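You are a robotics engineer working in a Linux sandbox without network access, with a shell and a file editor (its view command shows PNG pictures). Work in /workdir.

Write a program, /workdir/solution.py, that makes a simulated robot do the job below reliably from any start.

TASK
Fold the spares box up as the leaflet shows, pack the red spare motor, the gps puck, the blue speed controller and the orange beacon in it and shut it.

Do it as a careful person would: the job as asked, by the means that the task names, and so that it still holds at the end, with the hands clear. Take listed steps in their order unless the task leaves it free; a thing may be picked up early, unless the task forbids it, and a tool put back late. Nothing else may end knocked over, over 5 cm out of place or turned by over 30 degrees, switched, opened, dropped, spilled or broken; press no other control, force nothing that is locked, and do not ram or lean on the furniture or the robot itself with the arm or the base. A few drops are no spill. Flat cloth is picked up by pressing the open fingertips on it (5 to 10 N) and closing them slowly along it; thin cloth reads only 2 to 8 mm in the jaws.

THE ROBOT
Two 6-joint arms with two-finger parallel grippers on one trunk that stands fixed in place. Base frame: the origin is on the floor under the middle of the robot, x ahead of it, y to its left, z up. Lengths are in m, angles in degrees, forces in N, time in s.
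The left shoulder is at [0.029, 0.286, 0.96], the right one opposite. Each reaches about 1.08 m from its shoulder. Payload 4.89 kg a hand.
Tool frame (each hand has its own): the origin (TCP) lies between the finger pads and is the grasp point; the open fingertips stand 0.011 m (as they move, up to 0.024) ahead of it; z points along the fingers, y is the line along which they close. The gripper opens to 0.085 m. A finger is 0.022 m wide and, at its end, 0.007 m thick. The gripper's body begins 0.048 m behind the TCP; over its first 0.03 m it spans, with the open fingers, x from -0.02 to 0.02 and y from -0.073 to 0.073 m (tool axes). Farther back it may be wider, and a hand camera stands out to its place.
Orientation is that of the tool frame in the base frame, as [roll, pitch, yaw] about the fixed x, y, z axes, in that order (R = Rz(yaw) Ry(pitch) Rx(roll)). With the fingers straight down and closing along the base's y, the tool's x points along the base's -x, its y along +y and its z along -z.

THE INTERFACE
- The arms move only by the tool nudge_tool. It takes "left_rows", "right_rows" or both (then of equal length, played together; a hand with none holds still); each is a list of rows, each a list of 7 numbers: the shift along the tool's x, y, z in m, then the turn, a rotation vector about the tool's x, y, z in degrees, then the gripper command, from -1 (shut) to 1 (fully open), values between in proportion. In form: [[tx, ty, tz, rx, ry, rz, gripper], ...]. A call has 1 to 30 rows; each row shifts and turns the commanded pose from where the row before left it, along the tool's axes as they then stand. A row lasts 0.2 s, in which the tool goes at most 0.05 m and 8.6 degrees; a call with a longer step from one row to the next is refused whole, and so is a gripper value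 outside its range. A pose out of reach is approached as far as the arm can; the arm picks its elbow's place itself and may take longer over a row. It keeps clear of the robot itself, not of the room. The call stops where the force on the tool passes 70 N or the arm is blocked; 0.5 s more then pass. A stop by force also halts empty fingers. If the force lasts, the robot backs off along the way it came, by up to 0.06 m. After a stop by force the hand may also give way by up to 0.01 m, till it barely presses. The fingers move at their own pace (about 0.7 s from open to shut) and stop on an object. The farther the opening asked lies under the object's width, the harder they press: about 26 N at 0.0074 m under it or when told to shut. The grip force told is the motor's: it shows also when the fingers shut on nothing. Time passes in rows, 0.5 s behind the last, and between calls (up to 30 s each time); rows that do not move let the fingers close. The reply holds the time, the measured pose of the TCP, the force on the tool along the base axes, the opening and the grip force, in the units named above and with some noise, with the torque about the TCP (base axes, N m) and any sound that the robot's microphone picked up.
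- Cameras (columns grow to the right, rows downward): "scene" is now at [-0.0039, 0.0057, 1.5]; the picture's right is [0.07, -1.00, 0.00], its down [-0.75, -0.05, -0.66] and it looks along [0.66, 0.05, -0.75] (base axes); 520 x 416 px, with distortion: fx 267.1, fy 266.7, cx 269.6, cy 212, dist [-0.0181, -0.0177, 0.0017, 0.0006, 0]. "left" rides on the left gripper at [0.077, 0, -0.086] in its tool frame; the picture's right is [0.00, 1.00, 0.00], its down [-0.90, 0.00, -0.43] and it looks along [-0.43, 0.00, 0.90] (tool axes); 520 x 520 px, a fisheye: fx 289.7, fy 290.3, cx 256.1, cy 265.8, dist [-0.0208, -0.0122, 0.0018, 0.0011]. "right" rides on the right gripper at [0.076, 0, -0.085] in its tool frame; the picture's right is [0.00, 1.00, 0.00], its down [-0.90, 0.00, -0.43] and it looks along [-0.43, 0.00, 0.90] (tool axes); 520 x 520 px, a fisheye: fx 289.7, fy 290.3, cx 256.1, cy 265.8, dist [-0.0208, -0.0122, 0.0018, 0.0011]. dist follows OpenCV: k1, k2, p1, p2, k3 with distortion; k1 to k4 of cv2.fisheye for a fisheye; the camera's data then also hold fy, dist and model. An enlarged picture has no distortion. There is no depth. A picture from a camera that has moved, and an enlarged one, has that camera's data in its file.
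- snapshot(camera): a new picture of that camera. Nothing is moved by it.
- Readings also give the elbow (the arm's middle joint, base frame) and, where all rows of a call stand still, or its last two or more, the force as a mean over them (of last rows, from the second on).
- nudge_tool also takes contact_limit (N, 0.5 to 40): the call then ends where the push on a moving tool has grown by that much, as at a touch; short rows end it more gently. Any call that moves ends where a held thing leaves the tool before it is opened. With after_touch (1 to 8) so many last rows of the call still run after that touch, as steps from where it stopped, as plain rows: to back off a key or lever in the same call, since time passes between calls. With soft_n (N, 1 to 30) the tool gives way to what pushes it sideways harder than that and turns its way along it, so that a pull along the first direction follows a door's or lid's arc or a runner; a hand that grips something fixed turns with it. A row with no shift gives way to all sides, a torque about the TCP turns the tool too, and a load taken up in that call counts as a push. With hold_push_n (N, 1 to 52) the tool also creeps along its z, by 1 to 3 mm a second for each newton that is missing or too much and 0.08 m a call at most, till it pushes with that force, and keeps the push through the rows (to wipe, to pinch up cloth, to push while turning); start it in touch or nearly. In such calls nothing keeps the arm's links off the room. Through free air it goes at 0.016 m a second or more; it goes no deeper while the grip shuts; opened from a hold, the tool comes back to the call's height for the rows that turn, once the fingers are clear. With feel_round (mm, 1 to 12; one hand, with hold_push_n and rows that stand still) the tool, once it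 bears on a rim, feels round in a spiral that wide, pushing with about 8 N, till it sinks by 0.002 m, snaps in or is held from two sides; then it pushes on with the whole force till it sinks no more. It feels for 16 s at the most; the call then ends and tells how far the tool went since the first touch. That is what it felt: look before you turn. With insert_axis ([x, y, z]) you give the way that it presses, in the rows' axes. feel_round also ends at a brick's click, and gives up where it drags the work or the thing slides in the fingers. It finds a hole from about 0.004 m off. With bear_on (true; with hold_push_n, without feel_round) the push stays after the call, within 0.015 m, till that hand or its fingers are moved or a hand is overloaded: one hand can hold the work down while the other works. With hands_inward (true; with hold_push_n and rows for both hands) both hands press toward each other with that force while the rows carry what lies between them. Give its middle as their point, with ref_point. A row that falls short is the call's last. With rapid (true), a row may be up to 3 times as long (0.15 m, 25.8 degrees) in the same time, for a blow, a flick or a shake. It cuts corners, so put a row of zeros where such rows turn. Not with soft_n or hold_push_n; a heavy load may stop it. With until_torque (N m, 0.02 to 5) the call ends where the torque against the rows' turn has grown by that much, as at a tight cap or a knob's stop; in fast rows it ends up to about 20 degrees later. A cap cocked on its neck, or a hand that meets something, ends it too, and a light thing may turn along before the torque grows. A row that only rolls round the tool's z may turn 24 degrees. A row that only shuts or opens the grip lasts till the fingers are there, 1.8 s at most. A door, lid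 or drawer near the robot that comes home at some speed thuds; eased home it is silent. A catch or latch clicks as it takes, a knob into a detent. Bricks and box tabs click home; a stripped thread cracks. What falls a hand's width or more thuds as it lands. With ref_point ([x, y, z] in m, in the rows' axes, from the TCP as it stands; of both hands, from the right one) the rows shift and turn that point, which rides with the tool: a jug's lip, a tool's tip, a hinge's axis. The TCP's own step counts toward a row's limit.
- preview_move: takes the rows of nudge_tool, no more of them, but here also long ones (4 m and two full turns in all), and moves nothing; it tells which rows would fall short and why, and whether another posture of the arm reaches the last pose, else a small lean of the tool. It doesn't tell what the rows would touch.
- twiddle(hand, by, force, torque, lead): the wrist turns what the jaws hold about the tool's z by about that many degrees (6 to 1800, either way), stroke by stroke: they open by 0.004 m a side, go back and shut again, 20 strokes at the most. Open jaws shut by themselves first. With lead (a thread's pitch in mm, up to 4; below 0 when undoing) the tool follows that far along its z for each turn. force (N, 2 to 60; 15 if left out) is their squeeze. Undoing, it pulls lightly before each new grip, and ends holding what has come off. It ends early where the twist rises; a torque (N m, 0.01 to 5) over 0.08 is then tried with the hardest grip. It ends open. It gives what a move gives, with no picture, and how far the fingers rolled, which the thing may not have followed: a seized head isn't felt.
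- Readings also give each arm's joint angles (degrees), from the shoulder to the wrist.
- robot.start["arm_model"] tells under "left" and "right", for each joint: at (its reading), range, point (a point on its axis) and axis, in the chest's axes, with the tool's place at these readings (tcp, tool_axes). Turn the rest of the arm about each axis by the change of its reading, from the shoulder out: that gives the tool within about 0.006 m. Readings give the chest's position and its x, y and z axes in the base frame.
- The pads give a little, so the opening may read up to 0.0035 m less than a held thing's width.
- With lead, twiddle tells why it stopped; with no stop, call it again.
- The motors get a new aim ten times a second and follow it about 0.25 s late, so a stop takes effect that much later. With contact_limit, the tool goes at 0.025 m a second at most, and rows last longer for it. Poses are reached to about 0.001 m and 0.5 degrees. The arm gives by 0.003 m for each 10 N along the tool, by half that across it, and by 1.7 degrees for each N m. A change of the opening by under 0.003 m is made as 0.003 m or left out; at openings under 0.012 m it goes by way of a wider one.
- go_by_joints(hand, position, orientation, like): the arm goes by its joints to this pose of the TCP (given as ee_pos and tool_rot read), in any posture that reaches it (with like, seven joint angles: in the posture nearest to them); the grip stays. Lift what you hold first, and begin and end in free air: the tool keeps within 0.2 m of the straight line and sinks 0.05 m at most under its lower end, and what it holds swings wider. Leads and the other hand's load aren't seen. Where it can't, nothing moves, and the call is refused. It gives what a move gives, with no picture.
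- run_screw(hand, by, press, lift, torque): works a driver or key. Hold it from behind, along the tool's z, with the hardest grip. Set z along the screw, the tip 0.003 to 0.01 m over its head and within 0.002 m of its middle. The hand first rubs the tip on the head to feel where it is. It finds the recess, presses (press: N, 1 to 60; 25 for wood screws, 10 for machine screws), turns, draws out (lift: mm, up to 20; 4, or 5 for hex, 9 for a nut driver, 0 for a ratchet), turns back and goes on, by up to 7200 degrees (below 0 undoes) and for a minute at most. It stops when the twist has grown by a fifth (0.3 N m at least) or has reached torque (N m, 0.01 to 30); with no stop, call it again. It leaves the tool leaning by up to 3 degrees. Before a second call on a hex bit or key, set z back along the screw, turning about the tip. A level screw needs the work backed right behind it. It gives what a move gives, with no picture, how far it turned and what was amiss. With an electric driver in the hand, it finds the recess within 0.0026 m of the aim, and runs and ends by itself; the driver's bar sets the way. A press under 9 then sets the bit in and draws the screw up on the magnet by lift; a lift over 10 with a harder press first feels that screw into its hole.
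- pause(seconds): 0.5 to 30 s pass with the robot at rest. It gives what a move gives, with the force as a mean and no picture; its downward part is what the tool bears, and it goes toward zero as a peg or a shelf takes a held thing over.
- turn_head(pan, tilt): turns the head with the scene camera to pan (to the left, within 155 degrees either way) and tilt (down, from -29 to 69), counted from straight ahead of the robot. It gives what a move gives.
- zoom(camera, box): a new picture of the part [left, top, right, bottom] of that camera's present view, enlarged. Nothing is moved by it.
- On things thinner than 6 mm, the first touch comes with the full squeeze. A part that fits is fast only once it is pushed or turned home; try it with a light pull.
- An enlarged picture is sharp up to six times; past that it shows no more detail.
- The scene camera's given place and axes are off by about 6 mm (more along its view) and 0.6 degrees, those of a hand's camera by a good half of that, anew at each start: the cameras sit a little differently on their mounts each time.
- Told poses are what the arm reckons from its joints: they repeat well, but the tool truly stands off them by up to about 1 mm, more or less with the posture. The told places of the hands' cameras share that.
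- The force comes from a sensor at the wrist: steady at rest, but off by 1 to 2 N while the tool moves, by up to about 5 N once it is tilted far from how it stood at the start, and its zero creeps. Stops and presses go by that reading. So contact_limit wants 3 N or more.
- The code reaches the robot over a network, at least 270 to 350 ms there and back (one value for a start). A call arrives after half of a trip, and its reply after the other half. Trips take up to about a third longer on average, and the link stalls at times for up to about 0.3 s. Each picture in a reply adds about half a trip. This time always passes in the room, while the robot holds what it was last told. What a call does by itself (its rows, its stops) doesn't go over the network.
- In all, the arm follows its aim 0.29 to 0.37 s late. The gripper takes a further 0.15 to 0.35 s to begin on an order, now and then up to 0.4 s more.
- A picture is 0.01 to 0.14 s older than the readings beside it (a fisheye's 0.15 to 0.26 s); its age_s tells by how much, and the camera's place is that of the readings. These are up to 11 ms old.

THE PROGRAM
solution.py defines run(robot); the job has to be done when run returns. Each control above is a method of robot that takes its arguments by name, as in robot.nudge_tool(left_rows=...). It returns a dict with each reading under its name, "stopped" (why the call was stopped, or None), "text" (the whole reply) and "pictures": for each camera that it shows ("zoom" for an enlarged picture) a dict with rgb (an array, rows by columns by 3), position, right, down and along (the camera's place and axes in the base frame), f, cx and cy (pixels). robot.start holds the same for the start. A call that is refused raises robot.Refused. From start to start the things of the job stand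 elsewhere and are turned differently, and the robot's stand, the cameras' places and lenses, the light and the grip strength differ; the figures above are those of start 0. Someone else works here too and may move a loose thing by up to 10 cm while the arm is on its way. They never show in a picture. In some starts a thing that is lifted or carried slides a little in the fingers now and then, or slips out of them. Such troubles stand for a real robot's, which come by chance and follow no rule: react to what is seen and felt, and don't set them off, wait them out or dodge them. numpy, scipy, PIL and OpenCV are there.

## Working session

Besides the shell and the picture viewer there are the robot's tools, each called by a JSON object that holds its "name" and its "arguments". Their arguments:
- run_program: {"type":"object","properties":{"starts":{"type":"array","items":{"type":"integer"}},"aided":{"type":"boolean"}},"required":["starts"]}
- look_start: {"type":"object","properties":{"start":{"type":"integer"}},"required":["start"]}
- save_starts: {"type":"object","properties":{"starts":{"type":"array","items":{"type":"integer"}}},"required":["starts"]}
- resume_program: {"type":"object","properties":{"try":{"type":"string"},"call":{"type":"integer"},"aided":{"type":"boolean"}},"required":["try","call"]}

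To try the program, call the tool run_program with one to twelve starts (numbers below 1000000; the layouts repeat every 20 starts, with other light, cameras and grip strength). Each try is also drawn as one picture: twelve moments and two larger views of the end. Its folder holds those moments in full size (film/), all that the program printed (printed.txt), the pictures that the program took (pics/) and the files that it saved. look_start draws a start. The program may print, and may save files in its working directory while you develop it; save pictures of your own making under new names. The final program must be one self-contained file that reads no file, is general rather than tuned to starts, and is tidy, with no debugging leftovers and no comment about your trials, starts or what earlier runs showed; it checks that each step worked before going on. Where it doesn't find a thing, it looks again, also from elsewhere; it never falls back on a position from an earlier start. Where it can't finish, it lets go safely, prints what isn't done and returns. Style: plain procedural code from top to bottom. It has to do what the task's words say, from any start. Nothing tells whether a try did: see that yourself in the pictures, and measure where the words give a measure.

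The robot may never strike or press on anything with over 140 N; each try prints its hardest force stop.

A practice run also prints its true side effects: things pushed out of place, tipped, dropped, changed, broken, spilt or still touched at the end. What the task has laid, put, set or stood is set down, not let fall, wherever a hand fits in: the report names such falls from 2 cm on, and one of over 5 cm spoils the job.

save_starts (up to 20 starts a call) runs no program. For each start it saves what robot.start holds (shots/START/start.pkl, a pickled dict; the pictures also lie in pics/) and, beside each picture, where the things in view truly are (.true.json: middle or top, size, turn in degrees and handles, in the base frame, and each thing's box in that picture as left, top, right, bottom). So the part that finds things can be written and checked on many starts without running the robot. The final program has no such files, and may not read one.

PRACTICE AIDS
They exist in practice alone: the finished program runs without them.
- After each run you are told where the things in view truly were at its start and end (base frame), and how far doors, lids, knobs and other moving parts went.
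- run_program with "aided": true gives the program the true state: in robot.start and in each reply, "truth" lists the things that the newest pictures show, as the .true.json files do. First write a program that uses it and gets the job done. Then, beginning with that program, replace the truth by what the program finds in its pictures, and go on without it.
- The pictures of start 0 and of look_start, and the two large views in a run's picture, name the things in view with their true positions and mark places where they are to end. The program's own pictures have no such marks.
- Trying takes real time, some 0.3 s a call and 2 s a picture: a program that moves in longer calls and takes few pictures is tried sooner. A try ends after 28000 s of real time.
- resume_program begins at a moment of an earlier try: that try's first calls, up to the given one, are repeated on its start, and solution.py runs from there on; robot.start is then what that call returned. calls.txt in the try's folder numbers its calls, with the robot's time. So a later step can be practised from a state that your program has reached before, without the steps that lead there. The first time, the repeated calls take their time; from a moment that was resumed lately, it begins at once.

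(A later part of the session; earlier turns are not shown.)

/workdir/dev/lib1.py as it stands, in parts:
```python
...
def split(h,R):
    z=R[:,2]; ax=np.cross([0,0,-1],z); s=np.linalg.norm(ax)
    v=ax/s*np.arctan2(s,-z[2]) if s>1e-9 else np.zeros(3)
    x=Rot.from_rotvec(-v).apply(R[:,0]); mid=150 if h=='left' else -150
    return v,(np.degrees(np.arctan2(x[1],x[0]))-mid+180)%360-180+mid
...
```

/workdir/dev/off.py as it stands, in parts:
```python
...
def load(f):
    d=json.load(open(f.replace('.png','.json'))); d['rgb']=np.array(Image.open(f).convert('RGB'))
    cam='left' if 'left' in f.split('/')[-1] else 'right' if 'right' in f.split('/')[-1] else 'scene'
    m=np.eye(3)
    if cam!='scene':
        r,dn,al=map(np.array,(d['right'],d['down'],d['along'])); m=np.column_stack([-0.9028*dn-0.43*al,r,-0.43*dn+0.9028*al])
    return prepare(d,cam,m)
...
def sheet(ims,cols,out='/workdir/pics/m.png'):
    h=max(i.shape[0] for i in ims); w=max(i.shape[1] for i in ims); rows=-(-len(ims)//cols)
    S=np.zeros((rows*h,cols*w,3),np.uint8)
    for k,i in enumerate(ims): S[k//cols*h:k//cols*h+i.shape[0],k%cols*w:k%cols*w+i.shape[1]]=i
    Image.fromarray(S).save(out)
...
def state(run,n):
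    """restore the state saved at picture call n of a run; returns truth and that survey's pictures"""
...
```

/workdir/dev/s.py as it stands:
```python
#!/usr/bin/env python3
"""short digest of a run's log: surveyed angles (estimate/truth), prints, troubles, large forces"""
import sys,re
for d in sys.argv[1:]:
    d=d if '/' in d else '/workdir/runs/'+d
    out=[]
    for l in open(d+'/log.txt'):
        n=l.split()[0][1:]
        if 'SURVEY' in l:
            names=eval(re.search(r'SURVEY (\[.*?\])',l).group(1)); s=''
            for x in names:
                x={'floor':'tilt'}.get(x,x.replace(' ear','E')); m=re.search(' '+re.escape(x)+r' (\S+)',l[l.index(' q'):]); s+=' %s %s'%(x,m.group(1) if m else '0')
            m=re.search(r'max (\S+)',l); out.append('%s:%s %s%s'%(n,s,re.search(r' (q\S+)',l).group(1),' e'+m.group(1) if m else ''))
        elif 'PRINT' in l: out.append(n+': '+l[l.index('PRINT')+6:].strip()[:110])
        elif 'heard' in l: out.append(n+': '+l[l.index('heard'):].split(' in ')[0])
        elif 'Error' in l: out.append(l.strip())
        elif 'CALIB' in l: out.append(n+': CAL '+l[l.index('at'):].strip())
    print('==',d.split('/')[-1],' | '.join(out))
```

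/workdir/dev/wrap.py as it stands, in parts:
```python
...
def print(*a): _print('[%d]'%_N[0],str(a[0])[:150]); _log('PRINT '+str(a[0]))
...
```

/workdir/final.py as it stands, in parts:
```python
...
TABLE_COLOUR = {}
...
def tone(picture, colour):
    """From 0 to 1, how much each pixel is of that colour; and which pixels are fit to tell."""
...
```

```bash
cd /workdir; cat src/f_fold.py src/g_main.py; cat dev/wrap.py
```

```text
# ---------------------------------------------------------------- folding

SIDES = {1: '+', -1: '-'}
EARS = {-1: 'front ear', 1: 'back ear'}


def slant(angle):
    return np.array([0, *unit(angle)])


def hover(x, y, R, width):
    """The pose from which a holding hand comes down on the card at that point."""
    return at((x, y, 12), R, low_edge(R), width)


def meet_edge(hand, pose_at, length, direction, newtons):
    """Sets a fingertip on the table and against an edge; returns its height and its distance from the crease."""
    rest(hand)
    zero = force(hand)
    table = touch_down(hand, 13)
    move({hand: pose_at(0, length - 1, table)}, step=3, still=3)
    return table, length - 1 - push_until(hand, direction, newtons, zero)


def fold_flap(name, hand, azimuth, length, middle, camera, peak, holder, hold_pose, height):
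    """Lifts a panel by friction on its edge, bends it to the peak angle and holds it there to set."""
    outward = np.array([*unit(azimuth), 0])
    leading = (-11 * np.sign(np.cos(np.radians(azimuth - camera))), 0, 0)

    def pose_at(angle, r, z=1.5, off=0.0):
        c, s = unit(angle)
        return at(np.array([*middle, z + r * s - off * c]) + outward * (r * c + off * s), upright(camera), leading)

    approach({holder: hold_pose, hand: pose_at(0, length + 6, 8)}, height)
    hold_down(holder, 42)
    if BOX[name] < 8:
        table, r = meet_edge(hand, pose_at, length, -outward, 13)
    else:
        table, r = 3, length - 4
    lift = [pose_at(a, r, table) for a in (4, 9, 15, 22, 30, 38, 46)]
    over = [pose_at(a, length - 8, off=1.5) for a in np.linspace(70, peak, 10)]
    move({hand: lift + [pose_at(54, r - 1.5), pose_at(62, r - 2.5, off=1)] + over})
    call('pause', seconds=7)
    move({hand: [pose_at(a, length - 6, off=1.5) for a in np.linspace(peak, 45, 7)] + [pose_at(40, length + 15)]})
    BOX[name] = 0.56 * peak


def fold_side(sx):
    hand, holder = (ROLE['front'], ROLE['rear'])[::sx]
    azimuth, peak = 90 - 90 * sx, 152 if BOX['side' + SIDES[sx]] < 60 else 160
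    hold = hover(-40 * sx, 0, leaning(azimuth + 180, 30, 0), OPEN)
    fold_flap('side' + SIDES[sx], hand, azimuth, 48, (91.5 * sx, 0), 0, peak, holder, hold, 110)


def fold_ears(sy):
    """Sweeps the ears at one end of the standing sides inward, while the other hand holds the box."""
    hand, holder = (ROLE['rear'], ROLE['front'])[::sy]
    ears, peak = {sx: EARS[sy] + a for sx, a in SIDES.items()}, 155
    sides = [sx for sx in ears if BOX[ears[sx]] < 70] or list(ears)

    def pose_at(sx, angle):
        """The finger pushes low and then rises, or the side would tip in and the ear dig into the floor."""
        c, s = unit(angle)
        off = 1.5 + max(11 * abs(c) + 6.5 * abs(s), 7.5 * abs(c) + 13 * abs(s))
        height, tilt = np.interp(angle, (35, 120), (9, 24)), np.interp(angle, (70, 120), (9, 0))
        return at((sx * (91.5 - 38 * s + off * c), sy * (73.2 + 38 * c + off * s), height), leaning(90 - 90 * sx, tilt, 0))

    hold = hover(0, -115 * sy, leaning(-90 * sy, 15, -90 * sy), OPEN)
    approach({holder: hold, hand: raised(pose_at(sides[0], -40), 110)}, 110)
    hold_down(holder, 35)
    for sx in sides:
        travel({hand: pose_at(sx, -40)}, 100)
        move({hand: [pose_at(sx, a) for a in np.linspace(-25, peak, 19)]}, step=12)
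        call('pause', seconds=4)
        move({hand: [pose_at(sx, a) for a in np.linspace(peak, 120, 3)] + [raised(pose_at(sx, 70), 52)]}, step=20)
        BOX[ears[sx]] = 88.0


def fold_front():
    """Raises the front wall and rolls the inner wall over the ears; let go, both spring halfway back."""
    hand, holder = ROLE['front'], ROLE['rear']

    def pose_at(angle, r, z, tilt=0):
        return at(np.array([0, -76.6, z]) + r * slant(180 - angle), leaning(-90, tilt, -90), (-11, 0, 0))

    approach({holder: hover(0, 28, leaning(90, 25, 90), OPEN), hand: pose_at(0, 110, 8)}, 110)
    hold_down(holder, 40)
    table, r = meet_edge(hand, pose_at, 102, np.array([0, 1, 0]), 12) if BOX['front'] < 8 else (3, 92)
    arc = [(a, r, 0) for a in (2, 4, 7, 10, 14, 18, 23, 28)]
    arc += [(34, r, -4), (40, r, -8), (45, r - 1, -12), (50, r - 3, -15), (56, r - 7, -15), (62, r - 11, -10),
            (67, 87, -9), (72, 87, -8), (78, 87, -6), (84, 87, -5), (90, 87, -2), (96, 87, 0), (101, 86, 0),
            (107, 85, 0)]
    move({hand: [pose_at(a, r, table, tilt) for a, r, tilt in arc]})
    for y, z in ((-40, 73), (-31, 60), (-27, 50), (-25, 40), (-24, 30), (-26, 24)):
        move({hand: at((0, y, z), upright(-90), (-11, 0, 0))}, step=6, still=1)
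    call('pause', seconds=2)
    move({hand: at((0, -26, 90), upright(-90), (-11, 0, 0))}, step=8)
    BOX.update(front=52.0, top=56.0, inner=19.0, **{'side' + a: 87.0 for a in '+-'})


def tuck_inner_wall():
    """Takes the half-folded wall between the fingers, stands it up and squeezes the inner wall down."""
    hand, holder, start = ROLE['front'], ROLE['rear'], min(BOX['front'], 85)

    def pose_at(angle, r, tilt, width=36, off=0):
        """The outer finger backs the wall while the other one bears on the inner wall."""
        point = np.array([0, -76.6, 1.5]) + r * slant(180 - angle) + (1.5 + off) * slant(270 - angle)
        return at(point, leaning(-90, tilt, 0), (0, width / 2, 0), width)

    approach({holder: hover(0, 115, leaning(90, 15, 90), OPEN), hand: pose_at(start, 100, 95 - start, off=6)}, 150)
    hold_down(holder, 30)
    move({hand: [pose_at(start, r, 95 - start, off=6) for r in (75, 42)]}, step=8, still=1)
    move({hand: [pose_at(a, 42, tilt) for a, tilt in np.linspace((start, 95 - start), (89, 20), 8)]}, still=1)
    for r, tilt in ((36, 12), (28, 4), (20, 0), (12, 0), (4.5, 0)):
        move({hand: pose_at(89.5, r, tilt)}, step=3, angle=3, still=1)
    try:
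        for width in (31, 26, 21, 16):
            move({hand: pose_at(89.5, 4.5, 0, width)}, still=2)
        move({hand: at((0, -73.2, 6.5), upright(0))}, still=5)
    finally:
        move({hand: shifted(hand, (0, 0, 0), 44)}, still=4)
    move({hand: shifted(hand, (0, 0, 75))}, step=15)
    BOX.update(front=90.0, top=88.0, inner=91.0)
    BOX.update({name + a: 90.0 for name in ('side', 'front ear') for a in '+-'})


def press_tabs():
    """Presses on the double wall, so that its tabs sit in their slots."""
    hand = ROLE['front']
    approach({hand: at((0, -73, 62), upright(-90))}, 110)
    touch_down(hand, 16)
    move({hand: shifted(hand, (0, 0, -9))}, step=2, still=2)


def fold_back():
    """Holds the back wall on the table and swings the tray up about its crease."""
    hand, holder = ROLE['front'], ROLE['rear']

    def pose_at(angle, r):
        c, s = unit(angle)
        return at((0, 76.6 - r * c + 6.5 * s, 1.5 + r * s + 6.5 * c), leaning(-90, 10 - angle / 9, -90), (-11, 0, 0))

    approach({holder: hover(0, 108, leaning(90, 40, 90), SHUT), hand: pose_at(0, 165)}, 110)
    hold_down(holder, 30)
    rest(hand)
    zero = force(hand)
    move({hand: pose_at(0, 154)}, step=3, still=3)
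    r = 154 - push_until(hand, np.array([0, 1, 0]), 11, zero)
    move({hand: [pose_at(a, r) for a in (2, 5, 9, 14, 20, 26, 32, 38, 44, 50, 56, 62, 68, 74, 79, 84, 88)]})
    call('pause', seconds=5)
    move({hand: [pose_at(a, r) for a in (82, 75, 68, 60, 54)]}, still=2)
    move({hand: [pose_at(54, r + 10), pose_at(54, r + 40)]}, still=2)
    BOX['floor'] = 39.0


def fold_wing(sx):
    hand, holder = (ROLE['front'], ROLE['rear'])[::sx]
    x, tilt = (-33, 35) if sx > 0 else (65, 30)
    azimuth = 90 - 90 * sx
    hold = hover(x, 205, leaning(azimuth + 180, tilt, 0), 55)
    fold_flap('wing' + SIDES[sx], hand, azimuth, 40, (87 * sx, 211), 0, 172, holder, hold, 190)


def fold_lid_flap():
    """The flap is bent only a little past square, since its spring is what keeps the lid shut."""
    hold = hover(0, 140, leaning(-90, 10, -90), 55)
    fold_flap('flap', ROLE['rear'], 90, 39.3, (0, 268.7), 90, 100, ROLE['front'], hold, 190)


def lower_tray():
    """Lifts the lid by its flap, which lets the tilted tray down onto the table."""
    hand, bend = ROLE['rear'], BOX['flap'] + 2

    def pose_at(angle, out, width):
        point = np.array([0, 76.6, 1.5]) + 192.1 * slant(angle) + out * slant(angle + bend)
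        return at(point, leaning(90, 90 - angle - bend, 0), width=width)

    approach({hand: pose_at(0, 50, 28), ROLE['front']: at((0, -200, 200), upright(-90))}, 190)
    move({hand: pose_at(0, 17, 28)}, step=20)
    try:
        move({hand: pose_at(0, 17, SHUT)}, still=5)
        move({hand: [pose_at(a, 17, SHUT) for a in (4, 8, 12, 16, 20, 25, 30, 35, 40, 44, 48)]})
    finally:
        move({hand: shifted(hand, (0, 0, 0), 28)}, still=4)
    move({hand: pose_at(48, 70, 28)}, step=20)
    BOX.update(back=BOX['floor'] + 2, floor=0.0)


def shut_lid():
    """One hand raises the lid while the other steadies the box; that one then tucks the flap in."""
    front, rear = ROLE['front'], ROLE['rear']
    width, hinge = 46, np.array([0, 80.5, 50.3])

    def behind_lid(back, lid, r, tilt):
        off = 1.5 + 11 * abs(np.sin(np.radians(tilt + back + lid)))
        point = np.array([0, 76.6, 1.5]) + 49 * slant(back) + r * slant(back + lid) + off * slant(back + lid - 90)
        return at(point, leaning(90, tilt, 90))

    def astride(gape, bend, gap_over_lid=0):
        """One finger on the flap and the other over the lid."""
        c, s = unit(bend)
        tilt = np.degrees(np.arcsin((23 * s - 1.5 * c + 1.5 + gap_over_lid) / width)) - gape
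        point = hinge + 143 * slant(180 - gape) + 23 * slant(180 - gape + bend) + 1.5 * slant(90 - gape + bend)
        return at(point, leaning(-90, tilt, 0), (0, width / 2, 0), width)

    def on_lid(gape, tilt, from_edge=24):
        point = hinge + (143 - from_edge) * slant(180 - gape) + 1.5 * slant(90 - gape)
        return at(point, leaning(-90, tilt, 0), (0, -width / 2, 0), width)

    def behind_wall(y, z):
        return at((0, y, z), leaning(90, 10, 90), (-11, 0, 0))

    approach({front: at((0, -77.5, 62), leaning(-90, 40, -90), (-4, 0, 0)), rear: at((0, 290, 70), leaning(90, 30, 90))}, 270)
    touch_down(front, 18)
    move({front: shifted(front, (0, 0, -2.5))}, step=3, still=1)
    rise = [(25, 0, 116, 30), (35, 0, 114, 30), (45, 0, 112, 30), (55, 0, 107, 30), (65, 0, 100, 27), (75, 0, 92, 24),
            (85, 0, 85, 21), (88, 3, 82, 20), (89, 9, 80, 20), (90, 16, 77, 20), (90, 24, 75, 22), (90, 32, 73, 24),
            (90, 40, 72, 26), (90, 46, 72, 30), (90, 52, 72, 34), (90, 57, 72, 38), (90, 62, 72, 40), (90, 66, 72, 40)]
    move({rear: [behind_lid(*stage) for stage in rise]}, step=25, still=1)
    move({front: [shifted(front, by) for by in ((0, -12, 8), (0, -50, 25), (0, -60, 80))]})
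    move({front: swing(front, AIM[front], on_lid(42, 0, 5))}, step=49, angle=8.5)
    move({front: [on_lid(29, -3, 20), astride(25, 42), astride(22, 42)]}, step=8, still=2)
    backing = [behind_wall(y, z) for y, z in ((96, 90), (94, 40), (87, 40), (81.5, 40))]
    move({rear: [shifted(rear, (0, 12, 16))] + backing}, step=20, still=2)
    bends = ((50, 0), (58, 0), (66, 1), (74, 2), (82, 3), (90, 3), (98, 3))
    move({front: [astride(22, bend, over) for bend, over in bends]}, angle=5)
    for bend in (106, 113, 120):
        move({front: astride(22, bend, 3)}, step=8, angle=5, still=2)
        zero = force(front)
        move({front: [astride(gape, bend, over) for gape, over in ((20, 3), (18, 3), (16, 3), (14, 2), (12, 0))]},
             still=2)
        if (force(front) - zero)[2] < 6:
            break
    move({front: [on_lid(12, 19, 38), on_lid(12, 20, 30), on_lid(11, 18)]}, angle=5, still=2)
    move({front: [on_lid(8, 12), on_lid(5, 8), on_lid(2, 5), on_lid(0, 5), on_lid(-0.7, 5)]}, angle=5)
    call('pause', seconds=8)
    blocked = (measured(front)[0] - AIM[front][0])[2] > 6
    move({front: [shifted(front, (0, 0, z)) for z in (3, 6, 10, 20, 40)]})
    move({rear: [shifted(rear, (0, y, 0)) for y in (3, 6, 10, 20, 40)]})
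    BOX.update(back=88.0, lid=92.0, flap=88.0)
    if blocked:
        raise Trouble('the lid did not go all the way down')


# ---------------------------------------------------------------- packing

SLOTS = {'red spare motor': (38, 35), 'gps puck': (-28, 30),
         'blue speed controller': (38, -24), 'orange beacon': (-28, -28)}


def is_packed(spare):
    """Whether the spare lies on the box's floor, clear of where the lid's wings and flap come down."""
    x, y = local(BOX, surface(spare, 'corners')[0][:, 0]).T
    return np.abs(x).max() < 78 and y.min() > -59 and y.max() < 70


def free_slot(spare, camera, width):
    """The spare's own place in the box, or else the nearest one that has room for it and the fingers."""
    depth = max(spare['size']) if width < np.mean(spare['size']) else min(spare['size'])
    grid = plan_grid((0, 3), (58 - width / 2, 58 - depth / 2), 2, 0).reshape(-1, 3)
    spots = (origin(BOX) + grid @ axes(BOX).T)[:, :2]
    room = np.minimum(room_for_gripper(spots, camera, width + 12, 3, zones_but(spare)),
                      gap(spots, zones_but(spare)) - radius(spare))
    return spots[np.argmax(20 * np.minimum(room, 2) - np.linalg.norm(grid[:, :2] - SLOTS[spare['name']], axis=1))]


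def pack(spare):
    hand, zones = hand_for(origin(spare))[0], OPEN_BOX + zones_but(spare)
    camera, width = pick_up(spare, hand, zones, 230)
    over_box = BOX['yaw'] + 90
    over_box += 180 * (abs(wrap(over_box - (90 if hand == 'left' else -90))) > 90)
    carry(spare, hand, width, (camera, over_box), free_slot(spare, over_box, width), zones)


def look_into_box():
    """Finds every spare, in the box or on the table."""
    stand_back(215)
    pictures = [box_picture(), hand_picture(ROLE['front'])]
    locate(pictures)
    outside = []
    for spare in SPARES:
        spare['z'] = BOX['z'] + BOX['height']
        if not find_spare(spare, pictures[1], origin(BOX), (90, 75)):
            spare['z'] = BOX['z']
            outside.append(spare)
    if outside:
        find_spares(outside)


# ---------------------------------------------------------------- the job

def insist(what, limits, action, *arguments):
    """Does a step, again if need be, till the named panels are seen to stand between their limits."""
    for attempt in range(4):
        try:
            if attempt and BOX['back'] < 8:
                make_room()
            action(*arguments)
        except Trouble as trouble:
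            print(f'While trying to {what}: {trouble}.')
        try:
            survey(list(limits))
            if all(low <= BOX[name] <= high for name, (low, high) in limits.items()):
                return
        except Trouble as trouble:
            print(f'While checking: {trouble}.')
        print(f'It did not work to {what}.')
    raise Trouble(f'could not {what}')


def get_ready():
    for _ in range(4):
        try:
            find_box()
            feel_table()
            calibrate()
            make_room()
            calibrate()
            return
        except Trouble as trouble:
            print(f'While laying the box ready: {trouble}.')
    raise Trouble('could not lay the box ready')


def fold_tray():
    for sx, a in SIDES.items():
        limits = {'side' + a: (76, 100), 'front ear' + a: (-30, 30), 'back ear' + a: (-30, 30)}
        insist('fold a side up', limits, fold_side, sx)
    for sy, ear in EARS.items():
        limits = {'side+': (60, 100), 'side-': (60, 100), ear + '+': (70, 120), ear + '-': (70, 120)}
        insist(f'turn the {ear}s in', limits, fold_ears, sy)
    insist('fold the front wall', {'front': (40, 100), 'top': (25, 100)}, fold_front)
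    insist('tuck the inner wall in', {'front': (80, 100)}, tuck_inner_wall)
    insist('press the tabs home', {'front': (80, 100)}, press_tabs)


def fold_lid():
    tilted = {'floor': (25, 60)}
    insist('crease the back wall', tilted, fold_back)
    for sx in (-1, 1):
        insist('fold a wing up', {**tilted, 'wing' + SIDES[sx]: (91, 130)}, fold_wing, sx)
    insist("fold the lid's flap", {**tilted, 'flap': (42, 72)}, fold_lid_flap)
    insist('set the tray down', {'floor': (-4, 4), 'back': (25, 60)}, lower_tray)


def pack_spares():
    for _ in range(16):
        try:
            look_into_box()
            waiting = [spare for spare in SPARES if not is_packed(spare)]
            if not waiting:
                return
            pack(waiting[0])
        except Trouble as trouble:
            print(f'While packing: {trouble}.')
        set_down()
    raise Trouble('could not pack all spares')


def shut_box():
    insist('shut the lid', {'back': (82, 98), 'lid': (88, 100)}, shut_lid)


def run(robot):
    LINK.update(robot=robot, reply=robot.start)
    AIM.update({hand: (*measured(hand), min(opening(hand), OPEN)) for hand in HANDS})
    stages = [('lay the box ready', get_ready), ('fold the tray', fold_tray), ('fold the lid', fold_lid),
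              ('pack the spares', pack_spares), ('shut the box', shut_box)]
    try:
        while stages:
            stages[0][1]()
            stages.pop(0)
    except Trouble as trouble:
        print(f'Stopped: {trouble}. Not done: {", ".join(name for name, _ in stages)}.')
    try:
        set_down()
        stand_aside()
    except Trouble as trouble:
        print(f'While drawing back: {trouble}.')


# ======== development only ========
import sys as _sys, pickle as _pickle, traceback as _tb, os as _os, copy as _copy
_LOG=open('log.txt','a'); _N=[0]; _TRUTH={}
def _log(s): _LOG.write('[%d %.0f] %s\n'%(_N[0],LINK['reply']['t'],s)); _LOG.flush()
_print=print
def print(*a): _print('[%d]'%_N[0],str(a[0])[:150]); _log('PRINT '+str(a[0]))
def _who(k=2):
    f=_sys._getframe(k); out=[]
    while f and len(out)<2:
        if not f.f_code.co_name.startswith(('_','<')): out.append('%s:%d'%(f.f_code.co_name,f.f_lineno))
        f=f.f_back
    return '<'.join(out)
_call=call
def _save():
    try: _pickle.dump(dict(BOX={k:v for k,v in BOX.items() if k!='panels'},SPARES=[{k:v for k,v in s.items() if k!='panels'} for s in SPARES],TABLE=TABLE,MOUNTS=MOUNTS,TC=TABLE_COLOUR,ROLE=ROLE,AIM=AIM,truth=_TRUTH.get('now'),who=_who(3)),open('st_%03d.pkl'%_N[0],'wb'))
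    except Exception as e: _log('save %r'%e)
def call(control,**a):
    _N[0]+=1
    r=_call(control,**a)
    if control in ('zoom','snapshot'):
        T=r.get('truth') or []
        if isinstance(T,dict): T=T.get('things',[])
        if _TRUTH.get('n')!=_N[0]-1: _TRUTH['now']={}
        _TRUTH['n']=_N[0]; _TRUTH['now'].update({t['name'].replace('spares box ',''):t for t in T}); _save()
    for l in r['text'].splitlines():
        if l.startswith('heard'): _log(l+' in '+_who())
    return r
_f=lambda v:','.join('%.1f'%x for x in v)
_move=move
def move(ways,*a,**k):
    res='?'
    try:
        res=_move(ways,*a,**k); return res
    except Trouble as e:
        res='TROUBLE '+str(e)[:200]+' '+' '.join(l for l in LINK['reply']['text'].splitlines() if 'out of reach' in l)[:250]; raise
    finally:
        if 'x' in BOX:
            s=_who()
            for h in HANDS:
                p,R=measured(h); tip=(p+R[:,2]*finger_length(AIM[h][2])-origin(BOX))@axes(BOX)
                if h in ways: s+=' |%s %s e %s F %s w%.0f'%(h[0],_f(tip),_f((p-AIM[h][0])@axes(BOX)),_f(force(h)),opening(h))
                elif np.linalg.norm(force(h))>4: s+=' |%s F %s'%(h[0],_f(force(h)))
            _log(s+(' '+str(res) if res else ''))
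def _names():
    near,far=('right','left') if BOX['flip']>0 else ('left','right')
    M={'front':'front wall','top':'wall top','inner':'inner wall','back':'back wall','lid':'lid','flap':'lid flap'}
    for a,w in (('+',near),('-',far)): M.update({'side'+a:w+' side','wing'+a:w+' lid wing','front ear'+a:w+' front ear','back ear'+a:w+' back ear'})
    return M
def _compare(tag):
    T=_TRUTH.get('now') or {}; s='%s at %.0f,%.0f,%.1f z%.1f'%(tag,BOX['x'],BOX['y'],wrap(BOX['yaw']),BOX['z']); M=_names(); P=frames(BOX); D=[]; Q=[]
    tilt=T.get('spares box',{}).get('tilt',0)
    for n,t in M.items():
        tr=T.get(t,{}).get('now')
        if tr is not None and n=='back': tr-=tilt
        if BOX[n] or (tr and abs(tr)>2): s+=' %s %.0f/%s'%(n.replace(' ear','E'),BOX[n],'?' if tr is None else '%.0f'%tr)
        if t in T and n in ('front','back','side+','side-','lid','flap'):
            part=BOX['panels'][n]; R,p=P[part['parent']]; q=R@part['crease']+p; D.append((q-1000*np.array(T[t]['pivot']))@axes(BOX)); Q.append((q-origin(BOX))@axes(BOX))
    if BOX['floor'] or tilt: s+=' tilt %.0f/%d'%(BOX['floor'],tilt)
    if D: s+=' ERR %s max %.1f'%(_f(np.mean(D,0)[:2]),np.abs(np.array(D)[:,:2]).max())
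    _log(s)
def _after(name,fn):
    g=globals()[name]
    def _w(*a,**k):
        r=g(*a,**k); fn(r,*a,**k); return r
    globals()[name]=_w
_after('survey',lambda r,names,*a:_compare('SURVEY %s q%.2f'%(names,r)))
_after('calibrate',lambda r:(_compare('CALIB'),_log(' '.join('%s %s'%(n,_f(m)) for n,m in MOUNTS.items()))))
_after('locate',lambda r,p:_compare('locate') if len(p)==1 else None)
_after('find_table',lambda r,p:_log('TABLE %s'%TABLE))
_after('work_place',lambda r:_log('GOAL %.0f %.0f %s'%(r['x'],r['y'],[s['colour'] for s in in_the_way(r)])))
def _sp(r,s,p,*a):
    t=(_TRUTH.get('now') or {}).get(s['name'])
    _log('SPARE %s %s %s'%(s['colour'],p['camera'],r)+(' at %.0f,%.0f'%(s['x'],s['y']) if r else '')+(' err %s'%_f([s['x']-1000*t['centre'][0],s['y']-1000*t['centre'][1],wrap(s['yaw']-t['yaw'],180)*(s['size'][0]!=s['size'][1])]) if t and r else '')+(' true %s tilt %s'%(t['centre'],t.get('tilt')) if t else ''))
_after('find_spare',_sp)
_run=run
def run(robot):
    try: _run(robot)
    except Exception: _log(_tb.format_exc()); _print(_tb.format_exc()[-200:])
    _print('end t',LINK['reply']['t'])
```

```bash
cd /workdir; python3 dev/s.py 043_start11; grep -n "tuck_inner\|shut_lid" runs/043_start11/log.txt | cut -c1-190; ls runs/043_start11 | head; ls runs | tail -5
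```

```text
== 043_start11 15: CAL at 498,130,161.7 z739.9 ERR 0.6,-0.5 max 1.2 | 50: CAL at 516,134,179.8 z739.9 ERR 0.6,-0.7 max 1.3 | 68: side+ 87/87 frontE+ -12/-13 backE+ -12/-13 q0.99 e0.9 | 84: side- 87/87 frontE- -13/-13 backE- -12/-13 q0.99 e1.2 | 102: side+ 81/80 side- 81/81 frontE+ 92/89 frontE- 87/86 q0.99 e1.5 | 120: side+ 81/80 side- 82/81 backE+ 88/89 backE- 88/87 q0.99 e1.4 | 144: front 53/52 top 56/57 q0.97 e1.5 | 168: front 90/90 q0.98 e1.2 | 172: heard: click, click | 177: front 90/89 q0.98 e1.2 | 194: tilt 39/39 q0.96 e1.1 | 213: tilt 39/39 wing- 102/101 q0.98 e1.5 | 232: tilt 39/39 wing+ 102/100 q0.94 e0.9 | 250: tilt 39/39 flap 58/? q0.96 e1.5 | 262: tilt 0/0 back 42/? q0.95 e1.6 | 343: back 87/? lid 92/93 q0.97 e1.2
122:[147 324] approach:672<tuck_inner_wall:1074 |l -0.2,-129.2,88.6 e -0.3,-0.1,-0.5 F -2.3,-1.4,0.0 w36 |r -0.0,104.9,14.3 e -0.0,0.6,-0.5 F -0.7,0.8,0.2 w85
123:[148 326] hold_down:556<tuck_inner_wall:1075 |r -0.2,104.7,6.1 e -0.2,0.3,0.0 F -0.6,0.3,1.2 w85 True
124:[149 328] hold_down:560<tuck_inner_wall:1075 |r -0.5,104.8,5.4 e -0.5,1.7,9.3 F 4.4,5.3,21.9 w86
125:[150 330] hold_down:561<tuck_inner_wall:1075 |r -0.8,104.7,5.2 e -0.8,1.6,9.1 F 5.4,6.2,28.9 w86
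126:[151 333] tuck_inner_wall:1076<insist:1262 |l 0.5,-94.7,43.4 e 0.4,-0.4,0.7 F -3.3,-2.2,2.3 w36 |r F 5.4,5.8,31.1
127:[152 336] tuck_inner_wall:1077<insist:1262 |l 0.7,-62.2,50.5 e 0.8,-0.3,0.9 F -1.9,-2.9,0.0 w36 |r F 5.2,5.9,31.0
128:[153 338] tuck_inner_wall:1079<insist:1262 |l 0.4,-60.8,42.4 e 0.3,-0.0,1.2 F 0.2,-0.8,2.4 w36 |r F 4.8,5.6,31.1
129:[154 340] tuck_inner_wall:1079<insist:1262 |l 0.4,-60.3,32.1 e 0.4,0.0,1.3 F -1.1,-0.5,3.3 w36 |r F 4.6,5.3,31.0
130:[155 342] tuck_inner_wall:1079<insist:1262 |l 0.4,-60.3,23.0 e 0.4,-0.1,1.5 F 0.1,0.1,4.1 w37 |r F 4.5,5.4,31.1
131:[156 344] tuck_inner_wall:1079<insist:1262 |l 0.9,-60.1,15.0 e 0.9,0.1,1.5 F 0.5,1.4,3.8 w36 |r F 4.4,5.0,30.9
132:[157 345] tuck_inner_wall:1079<insist:1262 |l 0.9,-59.7,6.5 e 0.9,0.4,0.5 F 1.1,0.8,1.4 w37 |r F 4.3,5.2,30.8
133:[158 347] tuck_inner_wall:1082<insist:1262 |l 0.9,-61.8,6.0 e 0.9,0.8,0.0 F -1.1,3.3,0.5 w32 |r F 4.4,5.0,30.9
134:[159 349] tuck_inner_wall:1082<insist:1262 |l 0.6,-64.5,5.8 e 0.6,0.6,-0.2 F 1.2,1.9,0.4 w27 |r F 4.1,5.0,30.8
135:[160 350] tuck_inner_wall:1082<insist:1262 |l 0.7,-65.5,5.8 e 0.7,2.0,-0.2 F -0.7,8.0,0.4 w26 |r F 3.9,3.7,30.6
136:[161 352] tuck_inner_wall:1082<insist:1262 |l 0.5,-68.1,6.8 e 0.5,1.9,0.8 F -0.1,7.4,0.3 w21 |r F 3.5,2.8,30.5
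137:[162 355] tuck_inner_wall:1083<insist:1262 |l 0.3,-74.4,6.3 e 0.3,-1.0,-0.2 F -1.1,-0.6,0.2 w9 |r F 3.1,1.8,30.4
138:[163 357] tuck_inner_wall:1085<insist:1262 |l 1.0,-73.2,8.7 e 1.0,-0.0,-0.0 F -0.4,-0.7,-0.1 w44 |r F 3.0,1.7,30.3
139:[164 359] tuck_inner_wall:1086<insist:1262 |l 0.3,-73.3,84.1 e 0.3,-0.2,0.4 F -0.2,0.1,0.3 w44 |r F 2.4,2.0,29.9
298:[324 711] approach:672<shut_lid:1177 |l 0.4,-80.9,59.6 e 0.4,-0.5,0.0 F -1.9,-1.7,0.1 w0 |r -1.0,290.0,71.2 e -1.0,0.0,1.2 F -1.5,0.4,0.3 w0
299:[325 713] touch_down:566<shut_lid:1178 |l 0.2,-81.0,47.7 e 0.2,-0.6,0.0 F -2.1,-1.9,0.3 w0 True
300:[326 715] shut_lid:1179<insist:1262 |l -0.1,-81.5,47.1 e -0.1,-1.1,1.9 F -1.1,-2.3,4.5 w0
301:[327 721] shut_lid:1183<insist:1262 |l F -1.0,-3.9,5.0 |r -0.7,13.2,86.0 e -0.6,0.6,2.1 F -2.2,1.7,2.8 w0
302:[328 723] shut_lid:1184<insist:1262 |l -0.3,-141.7,125.0 e -0.3,-1.2,-0.1 F -2.3,-1.1,0.1 w0
303:[329 726] shut_lid:1185<insist:1262 |l -0.4,-44.8,144.2 e -0.5,-0.7,0.4 F -0.1,-0.3,0.3 w46
304:[330 729] shut_lid:1186<insist:1262 |l -0.5,-51.9,97.4 e -0.4,-0.6,0.8 F -0.3,0.5,1.0 w47
305:[331 733] shut_lid:1188<insist:1262 |r -1.3,92.7,39.3 e -1.2,0.4,1.2 F -0.6,0.7,-0.3 w0
306:[332 735] shut_lid:1190<insist:1262 |l -0.4,-38.5,88.6 e -0.3,-1.6,0.8 F -0.7,-3.9,1.4 w47
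307:[333 737] shut_lid:1192<insist:1262 |l -0.3,-35.0,87.7 e -0.3,-1.3,1.0 F -0.6,-4.7,2.0 w47
308:[334 739] shut_lid:1194<insist:1262 |l -0.4,-39.3,65.0 e -0.5,-1.7,0.4 F -1.0,-4.0,1.2 w47
309:[335 741] shut_lid:1198<insist:1262 |l -0.2,-58.4,68.0 e -0.2,-0.6,0.6 F -0.9,-0.1,1.1 w47
310:[336 744] shut_lid:1199<insist:1262 |l -0.6,-62.3,49.5 e -0.6,-1.0,1.1 F -0.2,-1.2,2.1 w46
311:[338 754] shut_lid:1202<insist:1262 |l 0.0,-62.0,88.8 e 0.0,-0.7,0.4 F -0.3,-0.1,0.1 w46
312:[339 756] shut_lid:1203<insist:1262 |r -1.2,132.5,39.2 e -1.1,0.3,1.1 F -1.1,0.5,0.0 w0
calls.txt
film
film.png
log.txt
pics
printed.txt
solution.py
st_003.pkl
st_004.pkl
st_006.pkl
042_start18
042_start8
043_start11
043_start17
043_start8
```

```bash
cd /workdir; grep -n "pick_up\|SPARE\|PRINT\|set_down\|carry" runs/043_start8/log.txt | cut -c1-170 | tail -90
```

```text
250:[288 620] SPARE red scene True at 656,-234 err 3.3,2.7,0.0 true [0.653, -0.237, 0.751] tilt 0
251:[288 620] SPARE white scene True at 788,-172 err 28.8,-36.4,-0.0 true [0.759, -0.136, 0.749] tilt 0
252:[288 620] SPARE blue scene True at 744,324 err -1.5,0.8,3.1 true [0.745, 0.323, 0.748] tilt 0
253:[288 620] SPARE orange scene True at 755,102 err -0.6,2.4,-0.6 true [0.756, 0.1, 0.749] tilt 0
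254:[289 627] travel:530<pick_up:816 |l 72.9,466.8,239.4 e 0.3,-0.4,-0.6 F 0.5,-1.0,0.3 w0 |r -133.0,-166.4,74.2 e -0.7,1.1,-0.8 F -0.1,-0.3,-0.3 w48
255:[290 627] SPARE red right True at 657,-235 err 3.7,1.8,0.0 true [0.653, -0.237, 0.751] tilt 0
256:[291 629] pick_up:821<pack:1233 |r -132.9,-168.8,75.5 e -0.2,-0.4,0.5 F 0.1,-0.4,-0.2 w48
257:[292 630] pick_up:824<pack:1233 |r -132.8,-168.5,34.1 e -0.2,-0.1,0.1 F 0.5,-0.2,-0.3 w48
258:[293 632] pick_up:826<pack:1233 |r -132.8,-168.6,5.2 e -0.1,-0.2,-0.2 F 0.6,-0.2,-0.3 w48
259:[294 635] pick_up:828<pack:1233 |r -132.8,-168.6,2.5 e -0.1,-0.2,-0.1 F 0.7,-0.2,0.0 w28
260:[295 640] carry:848<pack:1236 |r 38.4,35.3,21.2 e 0.4,0.2,0.6 F 0.6,-0.7,-0.4 w28
261:[296 642] set_down:858<pack_spares:1320 |r 37.9,35.3,5.5 e -0.1,0.2,0.0 F 0.2,0.2,0.4 w28 True
262:[297 645] set_down:859<pack_spares:1320 |r 37.9,35.2,7.1 e -0.1,0.1,0.0 F 0.5,-0.3,0.2 w40
263:[298 646] set_down:860<pack_spares:1320 |r 38.0,35.1,66.9 e 0.0,0.0,-0.2 F 0.2,-0.4,-1.1 w40
265:[301 651] SPARE red right True at 486,-32 err -0.2,4.4,-0.0 true [0.486, -0.036, 0.754] tilt 0
266:[301 651] SPARE white right False true [0.759, -0.136, 0.749] tilt 0
267:[301 651] SPARE blue right False true [0.745, 0.323, 0.748] tilt 0
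268:[301 651] SPARE orange right False true [0.756, 0.1, 0.749] tilt 0
269:[302 651] SPARE white scene True at 787,-172 err 28.4,-36.1,-0.0 true [0.759, -0.136, 0.749] tilt 0
270:[302 651] SPARE blue scene True at 744,324 err -1.5,0.8,3.2 true [0.745, 0.323, 0.748] tilt 0
271:[302 651] SPARE orange scene True at 755,102 err -0.5,2.4,-0.6 true [0.756, 0.1, 0.749] tilt 0
272:[303 657] travel:530<pick_up:816 |l 71.2,468.1,240.2 e -0.7,0.5,0.2 F 0.6,-1.0,0.3 w0 |r -263.7,-106.3,75.4 e -0.3,-0.5,0.4 F 0.0,-0.1,-0.6 w68
273:[304 657] SPARE white right False true [0.759, -0.136, 0.749] tilt 0
274:[304 657] PRINT While packing: the gps puck is no longer there.
276:[307 662] SPARE red right True at 486,-32 err -0.4,4.1,-0.0 true [0.486, -0.036, 0.754] tilt 0
277:[307 662] SPARE white right False true [0.759, -0.136, 0.749] tilt 0
278:[307 662] SPARE blue right False true [0.745, 0.323, 0.748] tilt 0
279:[307 662] SPARE orange right False true [0.756, 0.1, 0.749] tilt 0
280:[308 662] SPARE white scene True at 789,-170 err 30.2,-34.4,-0.0 true [0.759, -0.136, 0.749] tilt 0
281:[308 662] SPARE blue scene True at 743,324 err -1.5,0.7,3.1 true [0.745, 0.323, 0.748] tilt 0
282:[308 662] SPARE orange scene True at 755,102 err -0.6,2.4,-0.6 true [0.756, 0.1, 0.749] tilt 0
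283:[309 668] travel:530<pick_up:816 |l 72.1,466.9,239.6 e -0.1,-0.6,-0.4 F 0.7,-0.8,0.1 w0 |r -265.3,-104.0,75.4 e 0.1,0.1,0.4 F -0.3,-0.4,-0.8 w68
284:[310 668] SPARE white right True at 760,-134 err 1.2,1.6,-0.0 true [0.759, -0.136, 0.749] tilt 0
285:[311 670] pick_up:821<pack:1233 |r -236.9,-68.4,75.1 e -0.4,-0.5,0.1 F 0.1,-0.3,-0.3 w68
286:[312 672] pick_up:824<pack:1233 |r -237.0,-68.1,34.5 e -0.5,-0.2,0.5 F 0.8,-0.6,-0.4 w68
287:[313 674] pick_up:826<pack:1233 |r -237.2,-68.3,7.7 e -0.7,-0.4,0.1 F 0.6,-0.4,0.3 w68
288:[314 677] pick_up:828<pack:1233 |r -237.2,-68.3,0.7 e -0.7,-0.4,0.5 F 0.5,-0.3,0.2 w48
289:[315 681] carry:848<pack:1236 |r -28.9,29.9,17.8 e -1.0,0.8,-0.4 F 0.6,-0.1,-0.4 w48
290:[316 683] set_down:858<pack_spares:1320 |r -29.3,29.9,3.8 e -1.4,0.9,0.0 F 0.4,-0.2,0.8 w48 True
291:[317 686] set_down:859<pack_spares:1320 |r -29.3,29.9,9.1 e -1.4,0.9,0.0 F 0.4,-0.1,0.0 w60
292:[318 687] set_down:860<pack_spares:1320 |r -28.6,29.5,68.6 e -0.6,0.4,-0.5 F 0.2,-0.1,-0.8 w60
294:[321 692] SPARE red right True at 486,-32 err -0.1,4.0,-0.0 true [0.486, -0.036, 0.754] tilt 0
295:[321 692] SPARE white right True at 553,-36 err 0.5,3.2,0.0 true [0.553, -0.039, 0.752] tilt 0
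296:[321 692] SPARE blue right False true [0.745, 0.323, 0.748] tilt 0
297:[321 692] SPARE orange right False true [0.756, 0.1, 0.749] tilt 0
298:[322 692] SPARE blue scene True at 743,324 err -1.5,0.8,3.1 true [0.745, 0.323, 0.748] tilt 0
299:[322 692] SPARE orange scene True at 755,102 err -0.5,2.4,-0.6 true [0.756, 0.1, 0.749] tilt 0
300:[323 698] travel:530<pick_up:816 |l -222.3,388.9,75.1 e -1.0,-1.1,0.1 F 0.4,-0.8,-0.1 w48 |r 75.0,-332.2,239.1 e 0.2,0.5,-0.9 F 0.2,-0.1,-0.4 w0
301:[324 698] SPARE blue left True at 745,324 err 0.0,1.2,0.2 true [0.745, 0.323, 0.748] tilt 0
302:[325 700] pick_up:821<pack:1233 |l -222.3,390.4,74.6 e 0.3,-0.0,-0.4 F 0.8,-0.7,0.1 w48
303:[326 702] pick_up:824<pack:1233 |l -222.2,390.4,34.1 e 0.4,-0.0,0.1 F 0.4,-0.4,0.7 w48
304:[327 704] pick_up:826<pack:1233 |l -222.0,390.3,4.6 e 0.6,-0.1,-0.8 F 1.1,-0.6,0.6 w48
305:[328 707] pick_up:828<pack:1233 |l -221.9,390.3,1.8 e 0.7,-0.1,-0.8 F 0.7,-0.6,0.5 w0
306:[329 710] pick_up:830<pack:1233 |l -221.9,390.3,4.6 e 0.7,-0.1,-0.8 F 0.7,-0.5,0.5 w48
307:[329 710] PRINT While packing: the grip missed the blue speed controller.
309:[332 715] SPARE red right True at 485,-31 err -0.5,4.6,-0.0 true [0.486, -0.036, 0.754] tilt 0
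310:[332 715] SPARE white right True at 553,-36 err 0.2,2.9,0.0 true [0.553, -0.039, 0.752] tilt 0
311:[332 715] SPARE blue right False true [0.704, 0.245, 0.748] tilt 0
312:[332 715] SPARE orange right False true [0.756, 0.1, 0.749] tilt 0
313:[333 715] SPARE blue scene True at 703,246 err -1.4,1.4,0.1 true [0.704, 0.245, 0.748] tilt 0
314:[333 715] SPARE orange scene True at 755,102 err -0.5,2.4,-0.6 true [0.756, 0.1, 0.749] tilt 0
315:[334 721] travel:530<pick_up:816 |l -179.4,313.3,75.0 e 0.6,0.6,0.0 F 0.0,-0.8,0.1 w48 |r 74.2,-332.4,239.2 e -0.5,0.4,-0.8 F 0.4,-0.3,-0.5 w0
316:[335 721] SPARE blue left True at 704,247 err -0.1,2.3,-0.2 true [0.704, 0.245, 0.748] tilt 0
317:[336 722] pick_up:821<pack:1233 |l -181.4,314.2,75.0 e 0.1,0.4,0.0 F 1.0,-1.0,0.2 w48
318:[337 724] pick_up:824<pack:1233 |l -181.5,314.0,33.9 e 0.0,0.2,-0.1 F 0.7,-0.8,0.3 w48
319:[338 726] pick_up:826<pack:1233 |l -181.6,314.1,5.4 e -0.1,0.3,-0.0 F 0.8,-0.3,1.1 w48
320:[339 729] pick_up:828<pack:1233 |l -181.6,314.1,2.6 e -0.1,0.3,-0.0 F 0.6,-0.5,0.9 w28
321:[341 738] carry:848<pack:1236 |l 36.1,-25.2,18.2 e -1.8,-0.3,-2.4 F 0.3,-0.8,-0.1 w28
322:[342 740] set_down:858<pack_spares:1320 |l 35.9,-25.5,5.5 e -2.0,-0.6,0.0 F 1.5,-0.7,2.1 w28 True
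323:[343 742] set_down:859<pack_spares:1320 |l 35.9,-25.5,7.1 e -2.0,-0.6,0.0 F 1.1,-0.9,0.9 w40
324:[344 744] set_down:860<pack_spares:1320 |l 36.4,-25.5,67.3 e -1.5,-0.6,0.2 F 0.9,-0.9,-0.9 w40
326:[347 749] SPARE red right True at 486,-32 err -0.2,4.4,-0.0 true [0.486, -0.036, 0.754] tilt 0
327:[347 749] SPARE white right True at 553,-35 err 0.4,3.7,0.0 true [0.553, -0.039, 0.752] tilt 0
328:[347 749] SPARE blue right True at 489,-92 err 1.3,2.0,0.7 true [0.488, -0.094, 0.751] tilt 0
329:[347 749] SPARE orange right False true [0.756, 0.1, 0.749] tilt 0
330:[348 749] SPARE orange scene True at 755,102 err -0.5,2.4,-0.6 true [0.756, 0.1, 0.749] tilt 0
331:[349 755] travel:530<pick_up:816 |l -232.2,169.3,73.8 e 0.1,0.5,-1.2 F 0.3,-0.8,-0.0 w50 |r 74.8,-333.3,238.7 e 0.1,-0.7,-1.3 F 0.5,0.1,-0.3 w0
332:[350 755] SPARE orange left True at 755,102 err -0.6,1.9,-0.6 true [0.756, 0.1, 0.749] tilt 0
333:[351 757] pick_up:821<pack:1233 |l -232.2,168.1,74.7 e 0.1,-0.0,-0.3 F 0.8,-0.7,-0.1 w50
334:[352 758] pick_up:824<pack:1233 |l -232.5,167.7,34.3 e -0.2,-0.4,0.3 F 0.4,-0.6,0.6 w50
335:[353 760] pick_up:826<pack:1233 |l -232.4,168.1,5.6 e -0.1,-0.0,-0.1 F 1.0,-0.7,0.4 w50
336:[354 763] pick_up:828<pack:1233 |l -232.3,168.1,2.5 e -0.0,-0.0,0.0 F 0.9,-0.8,0.7 w30
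337:[355 768] carry:848<pack:1236 |l -29.2,-29.8,21.0 e -1.2,-0.7,0.5 F 0.4,-0.6,0.0 w30
338:[356 771] set_down:858<pack_spares:1320 |l -29.1,-29.9,5.7 e -1.1,-0.8,0.0 F 0.1,-1.1,1.7 w30 True
339:[357 773] set_down:859<pack_spares:1320 |l -29.1,-29.9,7.6 e -1.1,-0.8,0.0 F 0.4,-0.9,0.7 w42
340:[358 775] set_down:860<pack_spares:1320 |l -29.1,-30.0,67.6 e -1.1,-0.9,0.0 F 0.3,-0.8,-0.4 w42
342:[361 779] SPARE red right True at 485,-32 err -0.5,4.2,-0.0 true [0.486, -0.036, 0.754] tilt 0
343:[361 779] SPARE white right True at 553,-37 err -0.1,2.4,0.0 true [0.553, -0.039, 0.752] tilt 0
344:[361 779] SPARE blue right True at 488,-92 err 0.4,1.7,0.8 true [0.488, -0.094, 0.751] tilt 0
345:[361 779] SPARE orange right True at 554,-94 err 0.8,2.9,-0.2 true [0.553, -0.097, 0.752] tilt 0
```

```bash
cd /workdir; ls runs/043_start8/pics | tail -50 | tr '\n' ' '; cat dev/off.py; cat dev/t9.py
```

```text
349_right.json 349_right.png 350_zoom.json 350_zoom.png 352_right.json 352_right.png 354_zoom.json 354_zoom.png 355_right.json 355_right.png 356_zoom.json 356_zoom.png 358_right.json 358_right.png 369_zoom.json 369_zoom.png 370_right.json 370_right.png 371_zoom.json 371_zoom.png 373_left.json 373_left.png 380_zoom.json 380_zoom.png 381_right.json 381_right.png 382_zoom.json 382_zoom.png 384_left.json 384_left.png 396_zoom.json 396_zoom.png 397_right.json 397_right.png 398_zoom.json 398_zoom.png 400_left.json 400_left.png 411_zoom.json 411_zoom.png 412_right.json 412_right.png 414_zoom.json 414_zoom.png 433_zoom.json 433_zoom.png 434_left.json 434_left.png 435_right.json 435_right.png import json,glob,time,sys,os
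from PIL import Image
for _f in ('a_head','b_vision'): exec(open('/workdir/src/%s.py'%_f).read())
np.set_printoptions(precision=2,suppress=True,linewidth=200)
def load(f):
    d=json.load(open(f.replace('.png','.json'))); d['rgb']=np.array(Image.open(f).convert('RGB'))
    cam='left' if 'left' in f.split('/')[-1] else 'right' if 'right' in f.split('/')[-1] else 'scene'
    m=np.eye(3)
    if cam!='scene':
        r,dn,al=map(np.array,(d['right'],d['down'],d['along'])); m=np.column_stack([-0.9028*dn-0.43*al,r,-0.43*dn+0.9028*al])
    return prepare(d,cam,m)
def true_pose(T):
    T={t['name']:t for t in T}
    M={'spares box':(0,0),'spares box front wall':(0,-76.6),'spares box back wall':(0,76.6),'spares box left side':(-91.5,0),'spares box right side':(91.5,0),'spares box lid':(0,125.6),'spares box lid flap':(0,268.7),'spares box left lid wing':(-87,197.4),'spares box right lid wing':(87,197.4)}
    a=np.array([complex(*M[n]) for n in M if n in T]); b=1000*np.array([complex(*T[n].get('pivot',T[n]['centre'])[:2]) for n in M if n in T])
    q=((b-b.mean())*np.conj(a-a.mean())).sum(); q/=abs(q); c=b.mean()-q*a.mean()
    return np.array([c.real,c.imag,np.degrees(np.angle(q))])
def overlay(thing,pic,k=2,reach=3):
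    im=cv2.resize(np.array(pic['rgb']),None,fx=k,fy=k,interpolation=cv2.INTER_CUBIC)
    for pts in surface(thing,'corners'):
        ring=pts[:,1]; ring=np.concatenate([np.linspace(a,b,8) for a,b in zip(ring,np.roll(ring,-1,0))])
        cv2.polylines(im,[np.int32(np.clip((project(pic,ring)+.5)*k-.5,-3000,3000)*16)],True,(0,255,255),1,cv2.LINE_AA,4)
    i,f,n,seen,v=outline_matches(thing,pic,reach)
    for q in seen: cv2.circle(im,tuple(np.int32(((q+.5)*k-.5)*16)),20,(255,0,0),-1,cv2.LINE_AA,4)
    return im
def sheet(ims,cols,out='/workdir/pics/m.png'):
    h=max(i.shape[0] for i in ims); w=max(i.shape[1] for i in ims); rows=-(-len(ims)//cols)
    S=np.zeros((rows*h,cols*w,3),np.uint8)
    for k,i in enumerate(ims): S[k//cols*h:k//cols*h+i.shape[0],k%cols*w:k%cols*w+i.shape[1]]=i
    Image.fromarray(S).save(out)
import pickle,re
def state(run,n):
    """restore the state saved at picture call n of a run; returns truth and that survey's pictures"""
    d='/workdir/runs/'+run; S=pickle.load(open(d+'/st_%03d.pkl'%n,'rb'))
    BOX.update(S['BOX']); TABLE.update(S['TABLE']); TABLE_COLOUR.clear(); TABLE_COLOUR.update(S['TC'])
    for k in MOUNTS: MOUNTS[k][:]=S['MOUNTS'][k]
    for s,t in zip(SPARES,S['SPARES']): s.update(t)
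    calls=[int(l.split()[0]) for l in open(d+'/calls.txt') if re.search(r' s (zoom|snapshot)',l)]
    files=[f for f in sorted(glob.glob(d+'/pics/*.png')) if '/000_' not in f]
    S['files']=dict(zip(calls,files)); S['ok']=len(calls)==len(files)
    return S
exec(open('/workdir/dev/off.py').read())
ims=[]
for run,n in [a.split(':') for a in sys.argv[1:]]:
    n=int(n); S=state(run,n); P=[load(S['files'][k]) for k in (n-2,n-1,n)]
    for p in P: ims.append(overlay(BOX,p,1))
    for p in P:
        v,ok=tone(p,'card'); ims.append(np.uint8(np.dstack([v*255,v*ok*255,(1-ok)*255])))
sheet(ims,3)
```

```bash
cd /workdir; cat > dev/t17.py <<'E'
exec(open('/workdir/dev/off.py').read())
run,n=sys.argv[1].split(':'); n=int(n); S=state(run,n); p=load(S['files'][n])
v,ok=tone(p,'white')
print(p['rgb'].shape, TABLE_COLOUR)
sheet([p['rgb'],np.uint8(np.dstack([v*255,v*ok*255,(1-ok)*255]))],2)
E
python3 dev/t17.py 043_start8:288
```

```text
(417, 520, 3) {'scene': array([0.04, 0.15, 5.27], dtype=float32), 'left': array([0.05, 0.16, 5.39], dtype=float32), 'right': array([0.05, 0.15, 5.28], dtype=float32)}
```

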